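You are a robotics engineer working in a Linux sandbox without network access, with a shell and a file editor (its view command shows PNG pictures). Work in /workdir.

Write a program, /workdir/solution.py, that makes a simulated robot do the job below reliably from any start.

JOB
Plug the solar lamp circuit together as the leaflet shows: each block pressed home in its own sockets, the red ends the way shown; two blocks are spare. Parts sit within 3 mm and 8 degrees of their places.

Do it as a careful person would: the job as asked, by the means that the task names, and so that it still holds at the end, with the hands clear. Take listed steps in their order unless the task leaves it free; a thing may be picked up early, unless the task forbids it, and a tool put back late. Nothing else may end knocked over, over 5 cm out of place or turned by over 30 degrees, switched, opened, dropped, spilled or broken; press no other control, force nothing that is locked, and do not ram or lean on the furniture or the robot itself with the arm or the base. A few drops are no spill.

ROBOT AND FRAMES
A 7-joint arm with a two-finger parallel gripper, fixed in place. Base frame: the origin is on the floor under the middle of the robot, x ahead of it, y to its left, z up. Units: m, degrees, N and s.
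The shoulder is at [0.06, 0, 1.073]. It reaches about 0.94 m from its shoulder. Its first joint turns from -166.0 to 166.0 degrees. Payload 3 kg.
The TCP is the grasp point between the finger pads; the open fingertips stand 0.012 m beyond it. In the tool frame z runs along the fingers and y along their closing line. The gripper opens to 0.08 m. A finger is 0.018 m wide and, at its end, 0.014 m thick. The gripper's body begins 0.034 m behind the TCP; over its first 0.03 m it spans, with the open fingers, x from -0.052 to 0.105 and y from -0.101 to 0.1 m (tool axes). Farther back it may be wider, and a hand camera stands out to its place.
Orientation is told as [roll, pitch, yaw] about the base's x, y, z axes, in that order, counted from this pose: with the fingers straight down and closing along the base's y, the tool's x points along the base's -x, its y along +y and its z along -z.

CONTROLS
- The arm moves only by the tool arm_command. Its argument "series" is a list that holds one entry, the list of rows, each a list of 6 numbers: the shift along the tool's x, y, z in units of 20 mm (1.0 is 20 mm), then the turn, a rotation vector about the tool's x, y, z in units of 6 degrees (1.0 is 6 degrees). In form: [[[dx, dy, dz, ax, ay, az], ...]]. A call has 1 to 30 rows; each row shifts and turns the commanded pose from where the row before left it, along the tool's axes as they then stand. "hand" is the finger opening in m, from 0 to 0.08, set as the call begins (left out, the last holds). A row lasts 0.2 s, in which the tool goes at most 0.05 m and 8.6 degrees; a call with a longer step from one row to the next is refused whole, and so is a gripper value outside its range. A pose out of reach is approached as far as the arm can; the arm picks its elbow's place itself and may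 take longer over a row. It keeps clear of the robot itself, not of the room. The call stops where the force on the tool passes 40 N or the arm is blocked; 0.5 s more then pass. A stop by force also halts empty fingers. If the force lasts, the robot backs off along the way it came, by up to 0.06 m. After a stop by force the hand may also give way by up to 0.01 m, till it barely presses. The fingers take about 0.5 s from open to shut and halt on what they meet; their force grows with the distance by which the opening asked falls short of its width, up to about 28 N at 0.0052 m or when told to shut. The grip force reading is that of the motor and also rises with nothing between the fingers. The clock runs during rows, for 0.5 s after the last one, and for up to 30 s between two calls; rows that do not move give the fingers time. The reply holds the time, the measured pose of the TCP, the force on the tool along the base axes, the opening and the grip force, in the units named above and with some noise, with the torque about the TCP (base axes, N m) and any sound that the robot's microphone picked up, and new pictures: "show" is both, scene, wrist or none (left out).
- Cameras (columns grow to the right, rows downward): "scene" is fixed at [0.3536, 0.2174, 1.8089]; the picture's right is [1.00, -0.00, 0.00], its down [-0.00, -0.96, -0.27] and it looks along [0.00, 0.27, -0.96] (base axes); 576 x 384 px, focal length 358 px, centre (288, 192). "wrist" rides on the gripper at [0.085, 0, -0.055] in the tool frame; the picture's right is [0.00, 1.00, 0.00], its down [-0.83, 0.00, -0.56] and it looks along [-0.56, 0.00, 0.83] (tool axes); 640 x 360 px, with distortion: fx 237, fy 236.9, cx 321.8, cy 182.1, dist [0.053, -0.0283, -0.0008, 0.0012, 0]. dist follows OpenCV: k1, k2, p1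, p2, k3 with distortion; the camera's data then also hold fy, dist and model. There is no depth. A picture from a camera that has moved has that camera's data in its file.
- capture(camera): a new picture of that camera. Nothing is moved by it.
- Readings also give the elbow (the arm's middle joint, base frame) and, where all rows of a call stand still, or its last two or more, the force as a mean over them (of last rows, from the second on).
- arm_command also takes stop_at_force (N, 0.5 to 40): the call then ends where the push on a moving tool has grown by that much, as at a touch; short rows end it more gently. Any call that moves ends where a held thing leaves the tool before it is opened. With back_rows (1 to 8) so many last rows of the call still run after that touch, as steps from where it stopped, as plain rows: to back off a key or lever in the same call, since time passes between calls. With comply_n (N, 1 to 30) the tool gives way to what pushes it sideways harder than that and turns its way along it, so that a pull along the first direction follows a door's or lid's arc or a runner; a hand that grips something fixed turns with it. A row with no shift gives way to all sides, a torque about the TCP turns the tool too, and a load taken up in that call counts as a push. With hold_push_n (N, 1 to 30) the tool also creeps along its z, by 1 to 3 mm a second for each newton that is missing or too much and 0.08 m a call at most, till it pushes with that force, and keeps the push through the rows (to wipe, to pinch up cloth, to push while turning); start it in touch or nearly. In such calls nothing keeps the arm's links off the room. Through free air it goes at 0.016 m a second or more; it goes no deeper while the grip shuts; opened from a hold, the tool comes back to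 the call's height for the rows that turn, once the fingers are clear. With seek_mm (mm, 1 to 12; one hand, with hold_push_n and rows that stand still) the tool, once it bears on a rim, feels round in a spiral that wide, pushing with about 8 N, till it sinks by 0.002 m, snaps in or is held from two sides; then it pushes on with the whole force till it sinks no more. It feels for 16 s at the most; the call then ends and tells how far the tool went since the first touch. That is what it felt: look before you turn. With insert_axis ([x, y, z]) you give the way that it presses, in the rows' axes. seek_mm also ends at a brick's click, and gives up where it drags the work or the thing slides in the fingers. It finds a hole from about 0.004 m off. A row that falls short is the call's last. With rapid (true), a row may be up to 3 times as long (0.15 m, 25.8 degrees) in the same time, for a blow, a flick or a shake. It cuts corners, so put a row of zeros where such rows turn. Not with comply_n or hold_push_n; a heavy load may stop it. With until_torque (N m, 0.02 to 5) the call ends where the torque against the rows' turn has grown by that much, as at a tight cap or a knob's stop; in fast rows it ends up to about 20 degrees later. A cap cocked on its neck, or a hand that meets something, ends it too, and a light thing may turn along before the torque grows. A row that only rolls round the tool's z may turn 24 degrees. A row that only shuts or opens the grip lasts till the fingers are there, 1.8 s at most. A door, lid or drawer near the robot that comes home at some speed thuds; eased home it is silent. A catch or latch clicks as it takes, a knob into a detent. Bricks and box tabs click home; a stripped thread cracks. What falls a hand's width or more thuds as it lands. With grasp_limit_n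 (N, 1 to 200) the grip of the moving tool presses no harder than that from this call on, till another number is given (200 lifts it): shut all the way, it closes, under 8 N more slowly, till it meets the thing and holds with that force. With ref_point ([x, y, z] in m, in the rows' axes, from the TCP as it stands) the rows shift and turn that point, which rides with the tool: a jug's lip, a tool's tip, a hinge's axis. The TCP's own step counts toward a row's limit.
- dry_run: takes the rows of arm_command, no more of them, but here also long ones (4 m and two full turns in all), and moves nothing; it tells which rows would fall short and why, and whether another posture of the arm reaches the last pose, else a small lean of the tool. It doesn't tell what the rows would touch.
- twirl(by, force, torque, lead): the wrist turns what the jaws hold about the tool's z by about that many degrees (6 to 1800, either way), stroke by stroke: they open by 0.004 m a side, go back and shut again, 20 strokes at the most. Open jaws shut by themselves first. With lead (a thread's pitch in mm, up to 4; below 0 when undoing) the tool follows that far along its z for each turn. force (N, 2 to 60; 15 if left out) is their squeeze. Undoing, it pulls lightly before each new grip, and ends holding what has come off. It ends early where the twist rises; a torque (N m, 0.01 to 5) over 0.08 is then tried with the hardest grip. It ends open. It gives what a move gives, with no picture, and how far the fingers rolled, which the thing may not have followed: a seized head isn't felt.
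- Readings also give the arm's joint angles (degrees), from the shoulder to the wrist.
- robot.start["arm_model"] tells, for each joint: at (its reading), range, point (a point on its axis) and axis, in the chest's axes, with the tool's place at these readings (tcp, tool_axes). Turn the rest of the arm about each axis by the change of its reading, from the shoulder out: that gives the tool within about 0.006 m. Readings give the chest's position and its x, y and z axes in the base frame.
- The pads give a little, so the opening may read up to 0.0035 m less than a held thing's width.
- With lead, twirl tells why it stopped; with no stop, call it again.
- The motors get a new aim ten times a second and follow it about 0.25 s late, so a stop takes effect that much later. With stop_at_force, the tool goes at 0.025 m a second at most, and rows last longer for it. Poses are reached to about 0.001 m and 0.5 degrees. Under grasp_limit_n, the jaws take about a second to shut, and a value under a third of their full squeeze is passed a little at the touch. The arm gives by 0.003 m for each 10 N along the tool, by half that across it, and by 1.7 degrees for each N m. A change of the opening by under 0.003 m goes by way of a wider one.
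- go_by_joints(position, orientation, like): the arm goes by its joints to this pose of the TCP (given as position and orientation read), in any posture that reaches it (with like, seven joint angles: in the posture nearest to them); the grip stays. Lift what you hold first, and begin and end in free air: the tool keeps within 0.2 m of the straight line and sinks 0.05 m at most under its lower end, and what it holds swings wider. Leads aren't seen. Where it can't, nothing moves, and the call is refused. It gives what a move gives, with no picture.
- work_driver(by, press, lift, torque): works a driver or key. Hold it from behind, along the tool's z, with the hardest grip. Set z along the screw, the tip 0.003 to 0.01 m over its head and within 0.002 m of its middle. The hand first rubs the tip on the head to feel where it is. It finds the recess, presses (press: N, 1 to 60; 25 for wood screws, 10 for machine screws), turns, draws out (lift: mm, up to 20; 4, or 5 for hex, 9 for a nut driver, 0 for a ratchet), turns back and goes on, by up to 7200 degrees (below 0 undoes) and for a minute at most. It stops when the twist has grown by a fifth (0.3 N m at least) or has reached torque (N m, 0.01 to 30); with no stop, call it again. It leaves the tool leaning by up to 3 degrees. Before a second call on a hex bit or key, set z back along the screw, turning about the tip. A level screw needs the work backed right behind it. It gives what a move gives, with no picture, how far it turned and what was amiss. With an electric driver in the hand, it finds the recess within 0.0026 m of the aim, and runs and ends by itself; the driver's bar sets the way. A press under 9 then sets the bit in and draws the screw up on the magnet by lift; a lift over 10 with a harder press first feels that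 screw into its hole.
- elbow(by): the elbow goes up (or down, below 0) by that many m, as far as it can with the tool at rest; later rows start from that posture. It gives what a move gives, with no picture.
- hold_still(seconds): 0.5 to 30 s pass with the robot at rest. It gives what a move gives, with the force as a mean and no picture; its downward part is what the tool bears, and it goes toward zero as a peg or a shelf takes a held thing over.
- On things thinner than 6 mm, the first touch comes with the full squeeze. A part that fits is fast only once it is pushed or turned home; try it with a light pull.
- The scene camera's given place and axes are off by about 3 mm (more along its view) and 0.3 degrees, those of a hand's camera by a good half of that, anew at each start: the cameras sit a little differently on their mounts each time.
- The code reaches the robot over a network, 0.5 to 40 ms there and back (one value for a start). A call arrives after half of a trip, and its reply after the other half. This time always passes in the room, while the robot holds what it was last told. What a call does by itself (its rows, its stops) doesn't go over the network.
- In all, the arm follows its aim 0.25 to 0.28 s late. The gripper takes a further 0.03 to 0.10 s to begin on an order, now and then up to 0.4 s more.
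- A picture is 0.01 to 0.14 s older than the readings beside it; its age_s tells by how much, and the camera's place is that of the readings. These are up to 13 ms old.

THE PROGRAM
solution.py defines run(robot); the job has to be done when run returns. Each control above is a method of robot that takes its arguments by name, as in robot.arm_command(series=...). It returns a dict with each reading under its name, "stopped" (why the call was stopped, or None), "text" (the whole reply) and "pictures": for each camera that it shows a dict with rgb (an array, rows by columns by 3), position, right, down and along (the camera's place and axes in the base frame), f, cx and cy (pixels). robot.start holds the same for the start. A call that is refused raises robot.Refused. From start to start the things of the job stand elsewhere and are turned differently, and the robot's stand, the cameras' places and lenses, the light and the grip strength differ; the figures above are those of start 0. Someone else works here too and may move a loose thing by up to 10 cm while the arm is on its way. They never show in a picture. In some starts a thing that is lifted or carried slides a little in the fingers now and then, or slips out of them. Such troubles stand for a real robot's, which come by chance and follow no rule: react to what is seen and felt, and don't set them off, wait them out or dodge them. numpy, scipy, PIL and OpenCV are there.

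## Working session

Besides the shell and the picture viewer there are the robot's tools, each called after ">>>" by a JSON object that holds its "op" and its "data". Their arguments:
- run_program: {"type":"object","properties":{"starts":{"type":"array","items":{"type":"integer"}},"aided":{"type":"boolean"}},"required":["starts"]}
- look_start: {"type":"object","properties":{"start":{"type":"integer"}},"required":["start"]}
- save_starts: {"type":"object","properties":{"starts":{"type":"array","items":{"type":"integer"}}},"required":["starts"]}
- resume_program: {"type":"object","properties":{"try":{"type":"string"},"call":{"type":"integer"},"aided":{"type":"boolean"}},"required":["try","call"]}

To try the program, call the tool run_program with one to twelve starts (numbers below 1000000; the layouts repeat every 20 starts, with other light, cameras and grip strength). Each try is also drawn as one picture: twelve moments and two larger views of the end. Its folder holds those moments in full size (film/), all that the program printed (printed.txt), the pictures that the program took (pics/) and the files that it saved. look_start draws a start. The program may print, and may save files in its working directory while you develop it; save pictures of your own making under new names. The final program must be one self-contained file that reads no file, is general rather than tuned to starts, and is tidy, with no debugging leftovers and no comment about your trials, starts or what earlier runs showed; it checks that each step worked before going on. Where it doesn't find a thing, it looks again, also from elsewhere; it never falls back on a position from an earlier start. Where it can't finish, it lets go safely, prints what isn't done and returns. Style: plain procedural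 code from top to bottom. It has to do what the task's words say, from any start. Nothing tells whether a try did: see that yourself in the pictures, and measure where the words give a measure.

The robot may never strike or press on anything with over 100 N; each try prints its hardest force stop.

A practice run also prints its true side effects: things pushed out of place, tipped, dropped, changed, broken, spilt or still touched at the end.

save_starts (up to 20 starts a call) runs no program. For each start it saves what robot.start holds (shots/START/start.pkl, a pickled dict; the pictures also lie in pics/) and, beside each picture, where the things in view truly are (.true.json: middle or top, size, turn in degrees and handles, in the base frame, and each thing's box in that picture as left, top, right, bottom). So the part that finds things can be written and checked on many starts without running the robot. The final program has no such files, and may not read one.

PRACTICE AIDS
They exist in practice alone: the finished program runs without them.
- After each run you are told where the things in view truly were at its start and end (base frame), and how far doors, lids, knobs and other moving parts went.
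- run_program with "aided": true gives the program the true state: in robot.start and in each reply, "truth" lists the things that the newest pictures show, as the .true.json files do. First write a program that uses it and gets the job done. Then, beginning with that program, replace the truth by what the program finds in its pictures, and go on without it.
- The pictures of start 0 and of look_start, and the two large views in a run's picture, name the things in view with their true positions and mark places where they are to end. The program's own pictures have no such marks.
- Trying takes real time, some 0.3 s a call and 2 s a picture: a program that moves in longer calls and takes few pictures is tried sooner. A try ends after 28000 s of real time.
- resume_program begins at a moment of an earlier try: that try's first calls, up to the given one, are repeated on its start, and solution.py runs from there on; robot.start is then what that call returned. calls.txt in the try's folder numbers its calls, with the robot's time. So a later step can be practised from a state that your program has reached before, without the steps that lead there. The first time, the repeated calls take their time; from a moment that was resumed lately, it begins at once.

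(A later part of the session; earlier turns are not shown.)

```bash
cd /workdir; ls; ls dev; wc -l dev/[a-h]_*.py; ls runs 2>/dev/null | tail -20
```

```text
dev
dev_014
dev_025
dev_old
pics
runs
shots
solution.py
start0
truths.txt
a_base.py
b_cam.py
base.py
build.py
c_scene.py
cam.py
cand.pkl
col.pkl
collect.py
core0.py
d_blocks.py
e_room.py
ed.py
env.py
ev.pkl
f_look.py
g_plan.py
h_job.py
kept.py
lay.py
lg.sh
mont.py
pres.pkl
sm.py
sm.sh
sol_014.py
t_bad.py
t_blk.py
t_cand.py
t_col.py
t_col2.py
t_drag.py
t_ev.py
t_grasp.py
t_h3.py
t_h4.py
t_h5.py
t_h6.py
t_held.py
t_held2.py
t_hv.py
t_ins.py
t_met.py
t_none.py
t_nr.py
t_panel.py
t_plan.py
t_pol.py
t_pres.py
t_scene.py
t_seat.py
t_see.py
t_top.py
t_x.py
y_wedge.py
z_debug.py
  180 dev/a_base.py
  167 dev/b_cam.py
  154 dev/c_scene.py
  272 dev/d_blocks.py
  194 dev/e_room.py
  225 dev/f_look.py
  206 dev/g_plan.py
  368 dev/h_job.py
 1766 total
021_start52
022_start12
022_start52
023_start12
023_start52
024_start52
025_start20
025_start34
025_start35
025_start43
025_start46
025_start72
026_start36
026_start37
026_start38
026_start39
026_start41
026_start45
026_start48
026_start49
```

```bash
cd /workdir; cat dev/h_job.py
```

```text
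# ---------------------------------------------------------------- the job

# The leaflet's steps: the block, and its slot as x and y in mm on the panel and the way that its red end points.
CIRCUIT = [("link", (-60, -60, 0)), ("link", (0, -60, 0)), ("link", (60, -60, 0)),
           ("link", (-90, -30, 90)), ("link", (-30, -30, 90)), ("link", (60, 60, 0)),
           ("diode", (-60, 60, 180)), ("solar", (-90, 30, 90)),
           ("fuse", (0, 60, 0)), ("capacitor", (-30, 30, 90)),
           ("lamp", (90, -30, 90)), ("resistor", (90, 30, 90))]
PIN_LENGTH = 14 * MM
WIDE_OPEN = 0.08
# How often a step is tried, counting the moves that turn a block over.
MOST_ROUNDS = 20


def has_hold():
    """Whether something is still between the fingers."""
    if now.held and now.reply["gripper_width"] < 8 * MM:
        print("The", now.held.kind, "block has slipped out.")
        now.held, now.lost_at = None, tool_pose()[0]
    return now.held is not None


def see_held(view):
    """Measures by its edges how the block sits in the fingers. Tells whether it sits much as was thought.
    The grasp tells more than a single picture does, so it takes a clear gain to believe that the block has slid."""
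    held = now.held
    if not held.sure:
        return False
    views = unblocked([changed(view, free=np.ones_like(view.free), edge=edges(view))], [])
    units = np.array([MM, MM, MM, 0.01, 0.01, 0.01])
    steady, sliding = (0.25, 0.3, 0.25, 0.6, 0.8, 0.6), (2, 0.3, 2, 0.6, 8, 0.6)

    def fit(start, spread, give, rounds):
        def rating(by):
            poses = join(view.tool, nudged(held.gripped, (start + by) * units))
            return edge_match(held.kind, views, poses) - (((start + by) / give) ** 2).sum(1)

        best = climb(rating, np.array(spread), rounds)
        return rating(best[None])[0], start + best

    match, shift = fit(np.zeros(6), (0.5, 0.3, 0.5, 1, 1.5, 1), steady, 10)
    tries = [fit(np.array([x, 0, z, 0, roll, 0]), (2, 0.3, 2, 0.5, 8, 0.5), sliding, 6)
             for x, z in ((0, 0), (4, 3), (-4, -3), (0, 7), (4, -3), (-4, 3)) for roll in (-20, 0, 20)]
    slid_match, slid = fit(max(tries, key=lambda found: found[0])[1], (1, 0.3, 1, 1, 4, 1), sliding, 12)
    keep("held", view, held.kind, held.gripped, nudged(held.gripped, shift * units), nudged(held.gripped, slid * units))
    trace("held", held.kind, round(match), shift[[0, 2, 4]].round(1), "far", round(slid_match - match), slid[[0, 2, 4]].round(1))
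    before, held.sure = held.pose, max(match, slid_match) > 25
    if held.sure and slid_match > match + 25:
        held.pose = held.gripped = nudged(held.gripped, slid * units)
    elif held.sure:
        held.pose = nudged(held.gripped, shift * units)
    return held.sure and np.linalg.norm(held.pose[0] - before[0]) < 3.5 * MM and angle_between(held.pose[1], before[1]) < 7


def pick_up(block, grasp):
    """Takes a block with this grasp; False if the hand can't get there."""
    ready = grasp.tool[0] + grasp.upward * 0.015, grasp.tool[1]
    hover = in_free_air(ready, hand_points(grasp.width, grasp.opening))
    if not travel(hover, then=[grasp.tool], hand=float(grasp.opening), show="wrist"):
        return False
    view = study(look())
    trace("grasp", grasp.exact, np.array(grasp.family), grasp.opening, grasp.held[0] * 1000, grasp.cost)
    fit = refine(block.kind, unblocked([view], others(block)), block.pose, np.array([1, 1, 0, 0, 0, 0.5]), 8)
    keep("hover", view, block.kind, block.pose, fit.pose)
    trace("hover", block.kind, fit.mark, round(fit.pixels), (fit.pose[0] - block.pose[0]) * 1000)
    if fit.gone or fit.pixels > 300 and np.linalg.norm(fit.pose[0] - block.pose[0]) > 3 * MM:
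        raise Setback(f"the {block.kind} block isn't where it was")
    approach(grasp.tool, grasp.upward, (0.02, 0.008, 0), 1.2 * MM)
    tool = tool_pose()
    wait(2, hand=0)
    width = now.reply["gripper_width"]
    trace("grip", block.kind, grasp.exact, grasp.family[3], width, grasp.width, now.reply["gripper_force"], (tool[0] - grasp.tool[0]) * 1000)
    if not (-4 * MM < width - grasp.width < 2 * MM if grasp.exact else 0.012 < width < grasp.opening - 3 * MM):
        wait(2, hand=float(grasp.opening))
        raise Setback(f"the fingers didn't shut on the {block.kind} block")
    pose = grasp.held[0] + (grasp.tool[0] - tool[0]) @ tool[1] * [1, 0, 1], grasp.held[1]
    now.held = SimpleNamespace(kind=block.kind, width=max(width, grasp.width * grasp.exact), lay=block.pose[1],
                               sure=grasp.exact, pose=pose, gripped=pose)
    now.blocks = others(block)
    rise()
    return True


def push():
    """How hard the bench pushes the hand up."""
    return now.reply.get("mean force", now.reply["contact_force"])[2]


def let_go(unloaded):
    """Takes the load off the held block, opens the fingers and lifts the hand. Gives the block as it is left."""
    wait(3)
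    trace("load", push() - unloaded, now.reply.get("mean force"))
    if push() - unloaded > 3:
        slide(raised(tool_pose(), (push() - unloaded - 1) / 3300))
    block = SimpleNamespace(kind=now.held.kind, pose=join(tool_pose(), now.held.pose), pixels=0)
    opening = min(WIDE_OPEN, now.held.width + RELEASE)
    now.held = None
    now.blocks.append(block)
    wait(2, hand=float(opening))
    return block


def line_up(pose, depth):
    """Brings the held block over the pose that a function gives, in which its pins are so deep in their holes,
    and measures it again there. Gives the tool's pose for that."""
    approach(join(pose(), inverse(now.held.pose)), Z, [depth + 0.011], show="wrist")
    view = look()
    if not has_hold():
        raise Setback("the block was lost")
    follow_panel([view])
    if not see_held(view) and now.held.sure:
        raise Setback(f"the {now.held.kind} block has slid in the fingers")
    tool = join(pose(), inverse(now.held.pose))
    approach(tool, Z, [depth + 0.006, depth + 0.003], 0.9 * MM)
    return tool


def short_of(tool):
    """How far the hand is above a pose."""
    if not has_hold():
        raise Setback("the block was lost")
    trace("short", now.held.kind, (local((tool[0], join(tool, now.held.pose)[1]), tool_pose()[0]) * 1000).round(1), now.snapped, now.reply["stopped"] and now.reply["stopped"][17:50])
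    return tool_pose()[0][2] - tool[0][2]


def downward():
    """Straight down, in the tool's axes."""
    return [float(v) for v in -tool_pose()[1][2]]


def lay_down(pose):
    """Lowers the held block till it touches, and leaves it there."""
    wait(3)
    unloaded, tool = push(), join(pose, inverse(now.held.pose))
    slide(raised(tool, 0.015), 0.01, stop_at_force=3) and slide(raised(tool, -0.012), 1.2 * MM, stop_at_force=3)
    short_of(tool)
    let_go(unloaded)
    rise()


def stand_in_rail(pose):
    """Sets the held block's pins into a rail's groove, and leaves it there."""
    see_held(look())
    wait(3)
    unloaded, depth = push(), PIN_LENGTH - RAIL_GAP
    for width in (3, 4, 5):
        tool = line_up(lambda: pose, depth)
        slide(tool, 1.2 * MM, stop_at_force=4)
        if short_of(tool) > 3 * MM:
            wait(hold_push_n=7, seek_mm=width, insert_axis=downward())
        if short_of(tool) < 3 * MM:
            let_go(unloaded)
            return rise()
        slide(raised(tool, depth + 0.012))
    raise Setback(f"the {now.held.kind} block doesn't go into the rail")


def plug_in(slot, seat):
    """Lines the held block's pins up over a slot and presses it home, till it clicks."""
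    kind, on_panel, view = now.held.kind, join(inverse(now.panel), seat), look()
    follow_panel([view])
    if not see_held(view):
        raise Setback(f"the {kind} block has slid in the fingers")
    wait(3)
    unloaded = push()
    for width in (3, 4, 5):
        tool = line_up(lambda: join(now.panel, on_panel), PIN_LENGTH)
        now.snapped = False
        slide(raised(tool, -3.5 * MM), 2 * MM, stop_at_force=8)
        if short_of(tool) > PIN_LENGTH - 4 * MM and not now.snapped:
            wait(hold_push_n=10, seek_mm=width, insert_axis=downward())
        if not now.snapped and short_of(tool) < PIN_LENGTH - 3 * MM:
            slide(raised(tool, -8 * MM), 2 * MM, stop_at_force=18, comply_n=4)
        if short_of(tool) < 5 * MM and now.snapped:
            break
        slide(raised(tool_pose(), PIN_LENGTH + 0.014 - short_of(tool)), 4 * MM)
    else:
        now.held.sure = False
        raise Setback(f"the {kind} block doesn't go in")
    trace("snapped", keep("snapped", look(), now.held, join(now.panel, on_panel)))
    block = let_go(unloaded)
    block.pose, block.slot = join(now.panel, on_panel), slot
    now.seated.append(block)
    rise()
    wait(2, hand=WIDE_OPEN, show="wrist")
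    if not_in_seat([look()], [block]):
        check_seated([block])


def not_in_seat(views, blocks):
    """Those of these blocks that the pictures don't show in their seats, or show the wrong way round."""
    follow_panel(views)
    views, wrong = [study(view) for view in views], []
    for block in blocks:
        clear = unblocked(views, others(block))
        trace("seated", block.kind, round(judge(block.kind, clear, block.pose).mark, 1), round(judge(block.kind, clear, block.pose).pixels), red_end_lead(block.kind, clear, block.pose))
        keep("seated", views, block)
        if judge(block.kind, clear, block.pose).gone or red_end_lead(block.kind, clear, block.pose) < -0.7:
            wrong.append(block)
    return wrong


def check_seated(blocks):
    """Looks at these blocks from several sides, and counts those as loose again that don't sit right."""
    for block in not_in_seat(close_views(np.mean([block.pose[0] for block in blocks], 0), 3), blocks):
        print("The", block.kind, "block doesn't sit right.")
        now.seated = [other for other in now.seated if other is not block]
        del block.slot


def deliver(slot):
    """Brings the held block into a slot if it can go straight in, or else puts it down better than it lay."""
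    see_held(look())
    held, heights = now.held, height_map()
    grasp = SimpleNamespace(tool=tool_pose(), held=held.pose, width=held.width, cost=0, family=None, exact=held.sure)
    ways = list(itertools.islice(ways_on(held.kind, slot, held.lay, [grasp], heights, slack=1), 12))
    promising = (way for way in ways if leads_on(held.kind, slot, way[1], heights))
    for _, pose, is_seat in itertools.chain(promising, ways):
        tool = join(pose, inverse(held.pose))
        trace("deliver", held.kind, is_seat, local(now.bench, pose[0]), pose[1][2], np.degrees(np.arccos(min(1, -tool[1][2, 2]))))
        if travel(in_free_air(tool, carried()), then=[tool], show="wrist"):
            return plug_in(slot, pose) if is_seat else stand_in_rail(pose) if pose[1][2, 2] > 0.5 else lay_down(pose)
    raise Setback(f"there is no place for the {held.kind} block")


def take_first(block, slot, tight=False):
    """Picks a block up with the best grasp that the hand gets to; False if there is none."""
    tried = set()
    for grasp, _, _ in plans_for(block, slot, tight):
        if grasp.family not in tried:
            tried.add(grasp.family)
            if pick_up(block, grasp):
                return True
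            if len(tried) > 12:
                break
    return False


def drag_out(block):
    """Slides a block out of a corner, in short strokes with the fingertips on its top; False if there is no way to."""
    for tool, shift in drags_of(block):
        if travel(in_free_air(tool, hand_points(0, 0)), then=[tool, (tool[0] + shift, tool[1])], hand=0, show="wrist"):
            break
    else:
        return False
    trace("drag", block.kind, shift * 1000, np.degrees(np.arccos(min(1, -tool[1][2, 2]))))
    approach(tool, Z, (0.015, 0.005), 1.2 * MM)
    wait(5, hold_push_n=5, insert_axis=downward())
    strokes = round(np.linalg.norm(shift) / (3 * MM))
    for _ in range(strokes):
        slide((tool_pose()[0] + shift / strokes, tool[1]), 1.6 * MM, hold_push_n=5, insert_axis=downward())
        if now.reply["stopped"] or np.linalg.norm(now.reply["contact_force"]) > 14 or tool_pose()[0][2] < tool[0][2] - 4 * MM:
            break
    trace("dragged", (tool_pose()[0] - tool[0]) * 1000, np.array(now.reply["contact_force"]), now.reply["stopped"])
    rise()
    before, block.pose = block.pose[0], shifted(block, shift / 2).pose
    if np.linalg.norm(inspect(block.kind, block.pose[0]).pose[0] - before) < 8 * MM:
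        raise Setback(f"the {block.kind} block didn't slide")
    return True


def clear_round(block, slot):
    """Picks up a neighbour that keeps the hand from a block; False if that wouldn't help."""
    neighbours = [other for other in others(block, *now.seated) if "spare" not in other.kind]
    neighbours.sort(key=lambda other: np.linalg.norm(other.pose[0] - block.pose[0]))
    return any(any(plans_for(block, slot, without=[other])) and take_first(inspect(other.kind, other.pose[0]), None)
               for other in neighbours[:3] if np.linalg.norm(other.pose[0] - block.pose[0]) < 0.1)


def fetch(kind, slot):
    """Picks up a block of this kind or, first, makes room for that."""
    if now.lost_at is not None:
        spot, now.lost_at = now.lost_at * [1, 1, 0] + Z * floor_under(now.lost_at), None
        scan(close_views(spot, 3), spot, (0.2, 0.2))
    if not loose(kind) or len(missing_kinds()) > len(now.unfound):
        survey()
        now.unfound = missing_kinds()
    if not loose(kind):
        raise Setback(f"no {kind} block is to be seen")
    in_the_way = [block for block in others(*now.seated) if np.linalg.norm(block.pose[0] - seats(kind, slot)[0][0]) < 0.045]
    block = min(in_the_way or loose(kind), key=lambda block: 0.3 * (block.pose[1][2, 2] < 0.9) + now.random.uniform(0, 0.1 * now.setbacks)
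                + abs(np.linalg.norm((block.pose[0] - now.shoulder)[:2]) - 0.5))
    block, slot = inspect(block.kind, block.pose[0]), slot if block.kind == kind else None
    means = [lambda: take_first(block, slot), lambda: clear_round(block, slot),
             lambda: drag_out(block), lambda: take_first(block, slot, tight=True)]
    if not any(attempt() for attempt in np.roll(means, -(now.setbacks // 3))):
        raise Setback(f"the hand can't get at the {block.kind} block")


def steps_left():
    return [(kind, slot) for kind, slot in CIRCUIT if all(block.slot != slot for block in now.seated)]


def work_on(kind, slot):
    """Moves one block: into the slot, or on its way there."""
    if not has_hold():
        fetch(kind, slot)
    if has_hold():
        deliver(slot if now.held.kind == kind else None)


def assemble():
    """Works through the leaflet's steps and checks them all, with a new look after each setback."""
    rounds = Counter()
    while max(rounds.values(), default=0) < MOST_ROUNDS:
        step = next(iter(steps_left()), None)
        rounds[step] += 1
        try:
            if now.panel_lost:
                follow_panel(close_views(now.panel[0], 3))
            if step:
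                work_on(*step)
            else:
                check_seated(now.seated)
                if not steps_left():
                    return
            now.setbacks = 0
        except Setback as setback:
            print("Setback:", setback)
            trace("SETBACK", setback)
            now.setbacks += 1
            has_hold()
            back_off()


def back_off():
    """Lifts the hand into free air, whatever has happened."""
    for _ in range(3):
        if slide(in_free_air(tool_pose(), carried()), 0.02):
            return


def finish():
    """Puts down what is still held and takes the hand away from the work."""
    try:
        if has_hold():
            deliver(None)
    except Setback as setback:
        print("Setback:", setback)
    if has_hold():
        slide(raised(tool_pose(), -0.2), 0.02, stop_at_force=2)
        wait(2, hand=float(min(WIDE_OPEN, now.held.width + RELEASE)))
        now.held = None
    back_off()
    way = route(at_home(tool_pose()))
    if way:
        send(way, hand=WIDE_OPEN)


def run(robot):
    vars(now).clear()
    vars(now).update(robot=robot, reply=robot.start, mount=np.zeros(6), correction=(np.zeros(3), np.eye(3)),
                     random=np.random.default_rng(0), blocks=[], seated=[],
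                     held=None, lost_at=None, unfound=[], snapped=False, panel_lost=False, surveys=0, setbacks=0,
                     shoulder=np.array(robot.start["chest position"]) + robot.start["arm_model"]["point"][0])
    try:
        get_bearings()
    except Setback as setback:
        print("Nothing is plugged in:", setback)
        return
    assemble()
    finish()
    for kind, slot in steps_left():
        print(f"Not done: the {kind} block at {slot[:2]} mm on the panel.")
    if not steps_left():
        print("All twelve blocks are plugged in.")
```

```bash
cd /workdir; cat dev/a_base.py dev/b_cam.py
```

```text
import itertools
from collections import Counter
from types import SimpleNamespace

import cv2
import numpy as np
from scipy.optimize import least_squares, linear_sum_assignment
from scipy.spatial.transform import Rotation

# Lengths are in m and angles in degrees. A pose is a pair (position, rotation matrix).
MM = 0.001
X, Y, Z = np.eye(3)
FINGERS_DOWN = np.diag([-1.0, 1.0, -1.0])
# The tool's spin, beside the arm's bearing, at which the last joint is in the middle of its range.
MIDDLE_SPIN = 45

# The panel's frame lies in its top face: x to the right, y away from the yellow stripe.
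PANEL_HALF = np.array([118, 84]) * MM
PIN_X = 9.5 * MM
SLOTS = [(x * MM, y * MM, 0) for x in (-60, 0, 60) for y in (-60, 0, 60)]
SLOTS += [(x * MM, y * MM, 90) for x in (-90, -30, 30, 90) for y in (-30, 30)]
SOCKETS = np.array([[x + s * PIN_X * (a == 0), y + s * PIN_X * (a == 90), 0] for x, y, a in SLOTS for s in (-1, 1)])
NODES = np.round((SOCKETS - 0.03 * X) / 0.06) * 0.06 + 0.03 * X
BOARD_Z, TABLE_Z = -22 * MM, -31 * MM

CAMERA_DIP = 55.84
CAMERA_AT = np.array([85, 0, -55]) * MM
CAMERA_ALONG = np.array([-np.cos(np.radians(CAMERA_DIP)), 0, np.sin(np.radians(CAMERA_DIP))])
CAMERA = CAMERA_AT, np.array([Y, np.cross(CAMERA_ALONG, Y), CAMERA_ALONG]).T

# What is known in this run.
now = SimpleNamespace()


# ---------------------------------------------------------------- geometry

def turn(axis, degrees):
    return Rotation.from_rotvec(np.multiply.outer(degrees, axis), degrees=True).as_matrix()


def angle_between(a, b):
    return np.degrees(Rotation.from_matrix(np.swapaxes(a, -1, -2) @ b).magnitude())


def heading(v):
    return np.degrees(np.arctan2(v[..., 1], v[..., 0]))


def place(pose, points):
    """Points given in a pose's frame; with a row of poses, for each of them."""
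    shift = pose[0][:, None] if pose[0].ndim > 1 else pose[0]
    return np.asarray(points) @ np.swapaxes(pose[1], -1, -2) + shift


def local(pose, points):
    return (np.asarray(points) - pose[0]) @ pose[1]


def join(a, b):
    return a[0] + (a[1] @ b[0][..., None])[..., 0], a[1] @ b[1]


def inverse(pose):
    back = np.swapaxes(pose[1], -1, -2)
    return -(back @ pose[0][..., None])[..., 0], back


def raised(pose, by):
    return pose[0] + Z * by, pose[1]


def corners(low, high, step=np.inf):
    """A box's corners or, with a step, points all over its faces."""
    sides = [np.linspace(a, b, 2 + int(abs(b - a) / step)) for a, b in zip(low, high)]
    points = np.stack(np.meshgrid(*sides, indexing="ij"), -1).reshape(-1, 3)
    return points[(np.isclose(points, low) | np.isclose(points, high)).any(1)]


def nudged(pose, by):
    """A pose shifted by the first three numbers and turned about its own origin by the last three, in radians."""
    return pose[0] + by[..., :3], Rotation.from_rotvec(by[..., 3:]).as_matrix() @ pose[1]


def climb(rating, spread, rounds, count=60):
    """Searches round zero, with ever closer random samples, for the row of numbers that is rated best."""
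    random = np.random.default_rng(0)
    mean, scatter = np.zeros(len(spread)), np.eye(len(spread))
    weights = np.log(count / 4 + 0.5) - np.log(np.arange(1, count // 4 + 1))
    weights /= weights.sum()
    for _ in range(rounds):
        steps = random.standard_normal((count, len(spread))) @ np.linalg.cholesky(scatter).T
        steps[0] = 0
        steps = steps[np.argsort(-rating((mean + steps) * spread))[:len(weights)]]
        mean, scatter = mean + weights @ steps, 0.45 * scatter + 0.55 * steps.T * weights @ steps
    return mean * spread


# ---------------------------------------------------------------- the arm

def forward(joints):
    """Joint points, joint axes and tool pose for each row of joint angles."""
    model = now.robot.start["arm_model"]
    chest = np.array(now.robot.start["chest position"])
    shift, rot = np.zeros((len(joints), 3)), np.tile(np.eye(3), (len(joints), 1, 1))
    points, axes = [], []
    for k in range(7):
        point, axis = np.array(model["point"][k]) + chest, np.array(model["axis"][k])
        points.append(shift + rot @ point)
        axes.append(rot @ axis)
        rot = rot @ turn(axis / np.linalg.norm(axis), joints[:, k] - model["at"][k])
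        shift = points[-1] - rot @ point
    tool = shift + rot @ (np.array(model["tcp"]) + chest), rot @ np.array(model["tool_axes"]).T
    return np.stack(points, 1), np.stack(axes, 1), tool


def lean_and_spin(pose):
    """A tool orientation as a lean from the vertical and a spin within the last joint's range."""
    p, rot = pose
    axis = np.cross(-Z, rot[..., 2])
    sine = np.linalg.norm(axis, axis=-1, keepdims=True)
    lean = axis / np.maximum(sine, 1e-9) * np.arctan2(sine, -rot[..., 2:, 2])
    level = Rotation.from_rotvec(-lean).as_matrix() @ rot @ FINGERS_DOWN
    middle = heading(p - now.shoulder) + MIDDLE_SPIN
    return lean, middle + (heading(level[..., 0]) - middle + 180) % 360 - 180


def reach(poses):
    """For each tool pose: the degrees left to the nearest joint limit (below 0: out of reach), and the joints' points."""
    p, rot = poses
    limits = np.array(now.robot.start["arm_model"]["range"])
    limits[2], limits[3, 0] = (-45, 45), 28
    bearing = heading(p - now.shoulder)
    joints = np.tile([0.0, 35, 0, 105, 0, 40, 0], (len(p), 1))
    spin = lean_and_spin(poses)[1]
    joints[:, 0], joints[:, 6] = bearing, bearing - spin
    for step in range(30):
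        points, axes, tool = forward(joints)
        miss = np.hstack([p - tool[0], 0.3 * Rotation.from_matrix(rot @ tool[1].transpose(0, 2, 1)).as_rotvec()])
        jac = np.concatenate([np.cross(axes, tool[0][:, None] - points), 0.3 * axes], 2) * [[1], [1], [0.4], [1], [1], [1], [1]]
        normal = jac.transpose(0, 2, 1) @ jac + np.eye(6) * (2e-3 if step < 10 else 1e-4)
        change = np.degrees(jac @ np.linalg.solve(normal, miss[..., None]))[..., 0] * [1, 1, 0.4, 1, 1, 1, 1]
        change /= np.maximum(1, np.abs(change).max(1, keepdims=True) / 20)
        joints = np.clip(joints + change, limits[:, 0], limits[:, 1])
    spare = np.minimum(joints - limits[:, 0], limits[:, 1] - joints).min(1)
    spare = np.minimum(spare, 174 - np.abs(spin - bearing - MIDDLE_SPIN))
    return np.where(np.linalg.norm(miss, axis=1) < 2 * MM, spare, -1), points


def line(a, b, step=0.045, degrees=8.0):
    """Poses from a (left out) to b, in steps that a row allows."""
    (lean_a, spin_a), (lean_b, spin_b) = lean_and_spin(a), lean_and_spin(b)
    sweep = 1.15 * np.hypot(spin_b - spin_a, np.degrees(np.linalg.norm(lean_b - lean_a)))
    count = int(max(1, np.ceil(np.linalg.norm(b[0] - a[0]) / step), np.ceil(sweep / degrees)))
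    return [(a[0] + (b[0] - a[0]) * t,
             Rotation.from_rotvec(lean_a + (lean_b - lean_a) * t).as_matrix()
             @ turn(Z, spin_a + (spin_b - spin_a) * t) @ FINGERS_DOWN) for t in np.arange(1, count + 1) / count]


def rows_for(start, way):
    rows = []
    for pose in way:
        shift, rot = join(inverse(start), pose)
        rows.append([float(v) for v in (*shift / 0.02, *Rotation.from_matrix(rot).as_rotvec(degrees=True) / 6)])
        start = pose
    return rows


def read_pose():
    rot = Rotation.from_euler("xyz", now.reply["orientation"], degrees=True).as_matrix()
    return np.array(now.reply["position"], float), rot @ FINGERS_DOWN


def tool_pose():
    """The tool's pose as read, set right by the camera's place in the last picture."""
    return join(read_pose(), now.correction)


def camera_pose(picture):
    rot = Rotation.from_matrix(np.array([picture["right"], picture["down"], picture["along"]], float).T).as_matrix()
    return np.array(picture["position"], float), rot


# ---------------------------------------------------------------- pictures

def make_view(reply, camera="wrist"):
    """A picture without its distortion; free is 1 where neither its rim nor a finger hides the scene."""
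    data = reply["pictures"][camera]
    lens = np.array([[data["f"], 0, data["cx"]], [0, data.get("fy", data["f"]), data["cy"]], [0, 0, 1]], float)
    rgb = np.ascontiguousarray(data["rgb"])
    maps = cv2.initUndistortRectifyMap(lens, np.array(data.get("dist", [0.0] * 5)), None, lens, rgb.shape[1::-1], cv2.CV_32F)
    view = SimpleNamespace(
        rgb=cv2.remap(rgb, *maps, cv2.INTER_LANCZOS4, borderMode=cv2.BORDER_REPLICATE), lens=lens,
        free=cv2.remap(np.ones(rgb.shape[:2], np.float32), *maps, cv2.INTER_NEAREST),
        given=camera_pose(data), tool=join(camera_pose(data), inverse(CAMERA)), on_hand=camera == "wrist")
    if view.on_hand:
        for box in finger_boxes(reply["gripper_width"]):
            paint(view.free, view, place(view.tool, corners(*box)), 0, 2)
    return view


def eye(view, mount=None):
    """The camera's pose, with the error of the hand camera's mount taken out."""
    if not view.on_hand:
        return view.given
    mount = now.mount if mount is None else mount
    return join(view.given, (mount[:3], Rotation.from_rotvec(mount[3:]).as_matrix()))


def project(view, points, mount=None):
    q = local(eye(view, mount), points) @ view.lens.T
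    return np.where(q[..., 2:] > MM, q[..., :2] / np.maximum(q[..., 2:], MM), -999)


def sample(image, pixels, outside=0):
    flat = np.clip(pixels.reshape(-1, 2), -9, 9999).astype(np.float32)
    padded = np.vstack([flat, np.zeros((-len(flat) % 1024, 2), np.float32)]).reshape(-1, 1024, 2)
    values = cv2.remap(image, padded, None, cv2.INTER_LINEAR, borderValue=(outside,) * 4)
    return values.reshape(-1, *image.shape[2:])[:len(flat)].reshape(*pixels.shape[:-1], *image.shape[2:])


def plane_grid(half, step):
    x, y = np.meshgrid(*(np.arange(-round(h / step), round(h / step) + 1) * step for h in half))
    return np.stack([x, y, 0 * x], -1)


def finger_boxes(opening):
    """The pads and the shanks of both fingers in the tool's frame."""
    half = opening / 2
    right = [((-9 * MM, half, -9 * MM), (9 * MM, half + 15 * MM, 12 * MM)),
             ((-10.5 * MM, half + 5 * MM, -36 * MM), (10.5 * MM, half + 27 * MM, -5 * MM))]
    return [(np.array(low) * [1, side, 1], np.array(high) * [1, side, 1]) for low, high in right for side in (1, -1)]


def paint(image, view, points, value, grow=0):
    """Fills the outline that a convex body of these points has in the picture."""
    points = points[local(eye(view), points)[:, 2] > 0.01]
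    if len(points):
        hull = cv2.convexHull((project(view, points) * 16).round().astype(np.int32))
        cv2.fillConvexPoly(image, hull, value, shift=4)
        if grow:
            cv2.polylines(image, [hull], True, value, 2 * grow, shift=4)


def log_grey(view):
    return np.log(view.rgb.astype(np.float32).mean(2) + 8)


# ---------------------------------------------------------------- the panel

def match_panel(view, near):
    """Finds the panel's printed grid round a point, at any turn and height; gives its pose or None."""
    step = 2 * MM
    grid = plane_grid((0.36, 0.36), step) + near
    pixels = project(view, grid)
    flat = sample(log_grey(view), pixels)
    marks = cv2.morphologyEx(flat, cv2.MORPH_BLACKHAT, np.ones((5, 5), np.uint8))
    marks = np.minimum(marks, 0.4) * cv2.erode(sample(view.free, pixels), np.ones((7, 7), np.uint8))
    marks = cv2.GaussianBlur(marks, (0, 0), 1.2) + 0.01 * np.random.default_rng(0).random(marks.shape, np.float32)
    best = (0.4, None)
    for scale, yaw in itertools.product(1.04 ** np.arange(-6, 7), range(0, 180, 3)):
        half = int(0.125 * scale / step)
        drawing = np.zeros((2 * half + 1,) * 2, np.uint8)
        ends = ((np.stack([SOCKETS, NODES], 1) @ turn(Z, yaw).T)[..., :2] * scale / step + half) * 16
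        for socket, node in ends.round().astype(int):
            cv2.line(drawing, socket, node, 110, 1, cv2.LINE_AA, 4)
            cv2.circle(drawing, socket, 16, 255, -1, cv2.LINE_AA, 4)
        drawing = cv2.GaussianBlur(drawing.astype(np.float32), (0, 0), 1.2)
        _, score, _, (col, row) = cv2.minMaxLoc(cv2.matchTemplate(marks, drawing, cv2.TM_CCOEFF_NORMED))
        if score > best[0]:
            camera = eye(view)[0]
            best = (score, (camera + (grid[row + half, col + half] - camera) / scale, turn(Z, yaw)))
    if best[1] is None:
        return None
    sides = [best[1], (best[1][0], best[1][1] @ turn(Z, 180))]
    stripe = [[x, -77 * MM, 0] for x in np.linspace(-0.1, 0.1, 21)]
    colours = [sample(view.rgb, project(view, place(pose, stripe))).astype(float) for pose in sides]
    return sides[int(np.argmax([np.mean((c[:, 0] - c[:, 2]) / (c[:, 0] + 8)) for c in colours]))]


def spot_sockets(view, panel, within):
    """Numbers and pixels of the sockets that show near where the panel's pose puts them, and how many ought to show."""
    step = 0.4 * MM
    edge = 14
    grid = plane_grid((within + edge * step,) * 2, step)
    grey, free = log_grey(view), view.free.copy()
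    for block in now.blocks:
        pose = join(panel, join(inverse(now.panel), block.pose)) if hasattr(block, "slot") else block.pose
        paint(free, view, place(pose, SHAPES[block.kind].tips), 0, 2)
    if now.held:
        paint(free, view, place(join(view.tool, now.held.pose), SHAPES[now.held.kind].tips), 0, 4)
    numbers, pixels, looked_for = [], [], 0
    for number, socket in enumerate(SOCKETS):
        patch = project(view, place(panel, grid + socket))
        if sample(free, patch[edge // 2:-edge // 2, edge // 2:-edge // 2]).min() < 1:
            continue
        looked_for += 1
        flat = sample(grey, patch)
        dark = (cv2.GaussianBlur(flat, (0, 0), 5) - cv2.GaussianBlur(flat, (0, 0), 3))[edge:-edge, edge:-edge]
        row, col = np.unravel_index(dark.argmax(), dark.shape)
        if dark.max() < 0.05 or not (0 < row < len(dark) - 1 and 0 < col < len(dark) - 1):
            continue
        fine = [(a - c) / (2 * (a - 2 * b + c)) for a, b, c in (dark[row, col - 1:col + 2], dark[row - 1:row + 2, col])]
        numbers.append(number)
        pixels.append(project(view, place(panel, socket + grid[row + edge, col + edge] + step * np.array([*fine, 0]))))
    return np.array(numbers, int), np.reshape(pixels, (-1, 2)), looked_for


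def fit_panel(views, panel, within, with_mount=False):
    """Fits the panel's pose, and if asked the camera's mount, to the sockets; None if they don't agree.
    Where next to none of them can be in sight, the pose stays as it is."""
    spots = [spot_sockets(view, panel, within) for view in views]
    found, looked_for = sum(len(spot[0]) for spot in spots), sum(spot[2] for spot in spots)
    trace("sockets", found, looked_for) if found < 0.8 * looked_for or found < 6 else None
    if found < max(3, 0.6 * looked_for):
        return panel if looked_for < 6 and not with_mount else None

    def unpack(x):
        pose = panel[0] + [x[0], x[1], x[3]], turn(Z, np.degrees(x[2])) @ panel[1]
        return pose, x[4:] if with_mount else now.mount

    def misses(x):
        pose, mount = unpack(x)
        parts = [(project(view, place(pose, SOCKETS[numbers]), mount) - pixels).ravel()
                 for view, (numbers, pixels, _) in zip(views, spots)]
        return np.concatenate(parts + [mount * 30 if with_mount else x * [50, 50, 10, 500]])

    start = np.concatenate([np.zeros(4), now.mount]) if with_mount else np.zeros(4)
    fit = least_squares(misses, start, loss="soft_l1", f_scale=0.3, x_scale=MM)
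    fit = least_squares(misses, fit.x, loss="cauchy", f_scale=0.4, x_scale=MM)
    trace("panel", len(fit.fun) // 2, np.median(np.abs(fit.fun)), fit.x * 1000)
    if np.median(np.abs(fit.fun[:2 * found])) > (0.6 if with_mount else 1.5):
        return None
    pose, now.mount = unpack(fit.x)
    return pose


def find_wood(view):
    """The middle of the largest patch of wood in the picture, as a direction from the camera."""
    hue, saturation, value = cv2.split(cv2.cvtColor(cv2.GaussianBlur(view.rgb, (0, 0), 1.5), cv2.COLOR_RGB2HSV))
    wood = (hue > 10) & (hue < 32) & (saturation > 50) & (saturation < 160) & (value > 60)
    wood = cv2.morphologyEx(wood.astype(np.uint8), cv2.MORPH_OPEN, np.ones((5, 5), np.uint8))
    count, _, stats, middles = cv2.connectedComponentsWithStats(wood)
    if count < 2:
        return None
    areas = stats[1:, cv2.CC_STAT_AREA]
    middle = np.average(middles[1:], 0, areas * (areas > 0.3 * areas.max()))
    return eye(view)[1] @ np.linalg.solve(view.lens, [*middle, 1])
```

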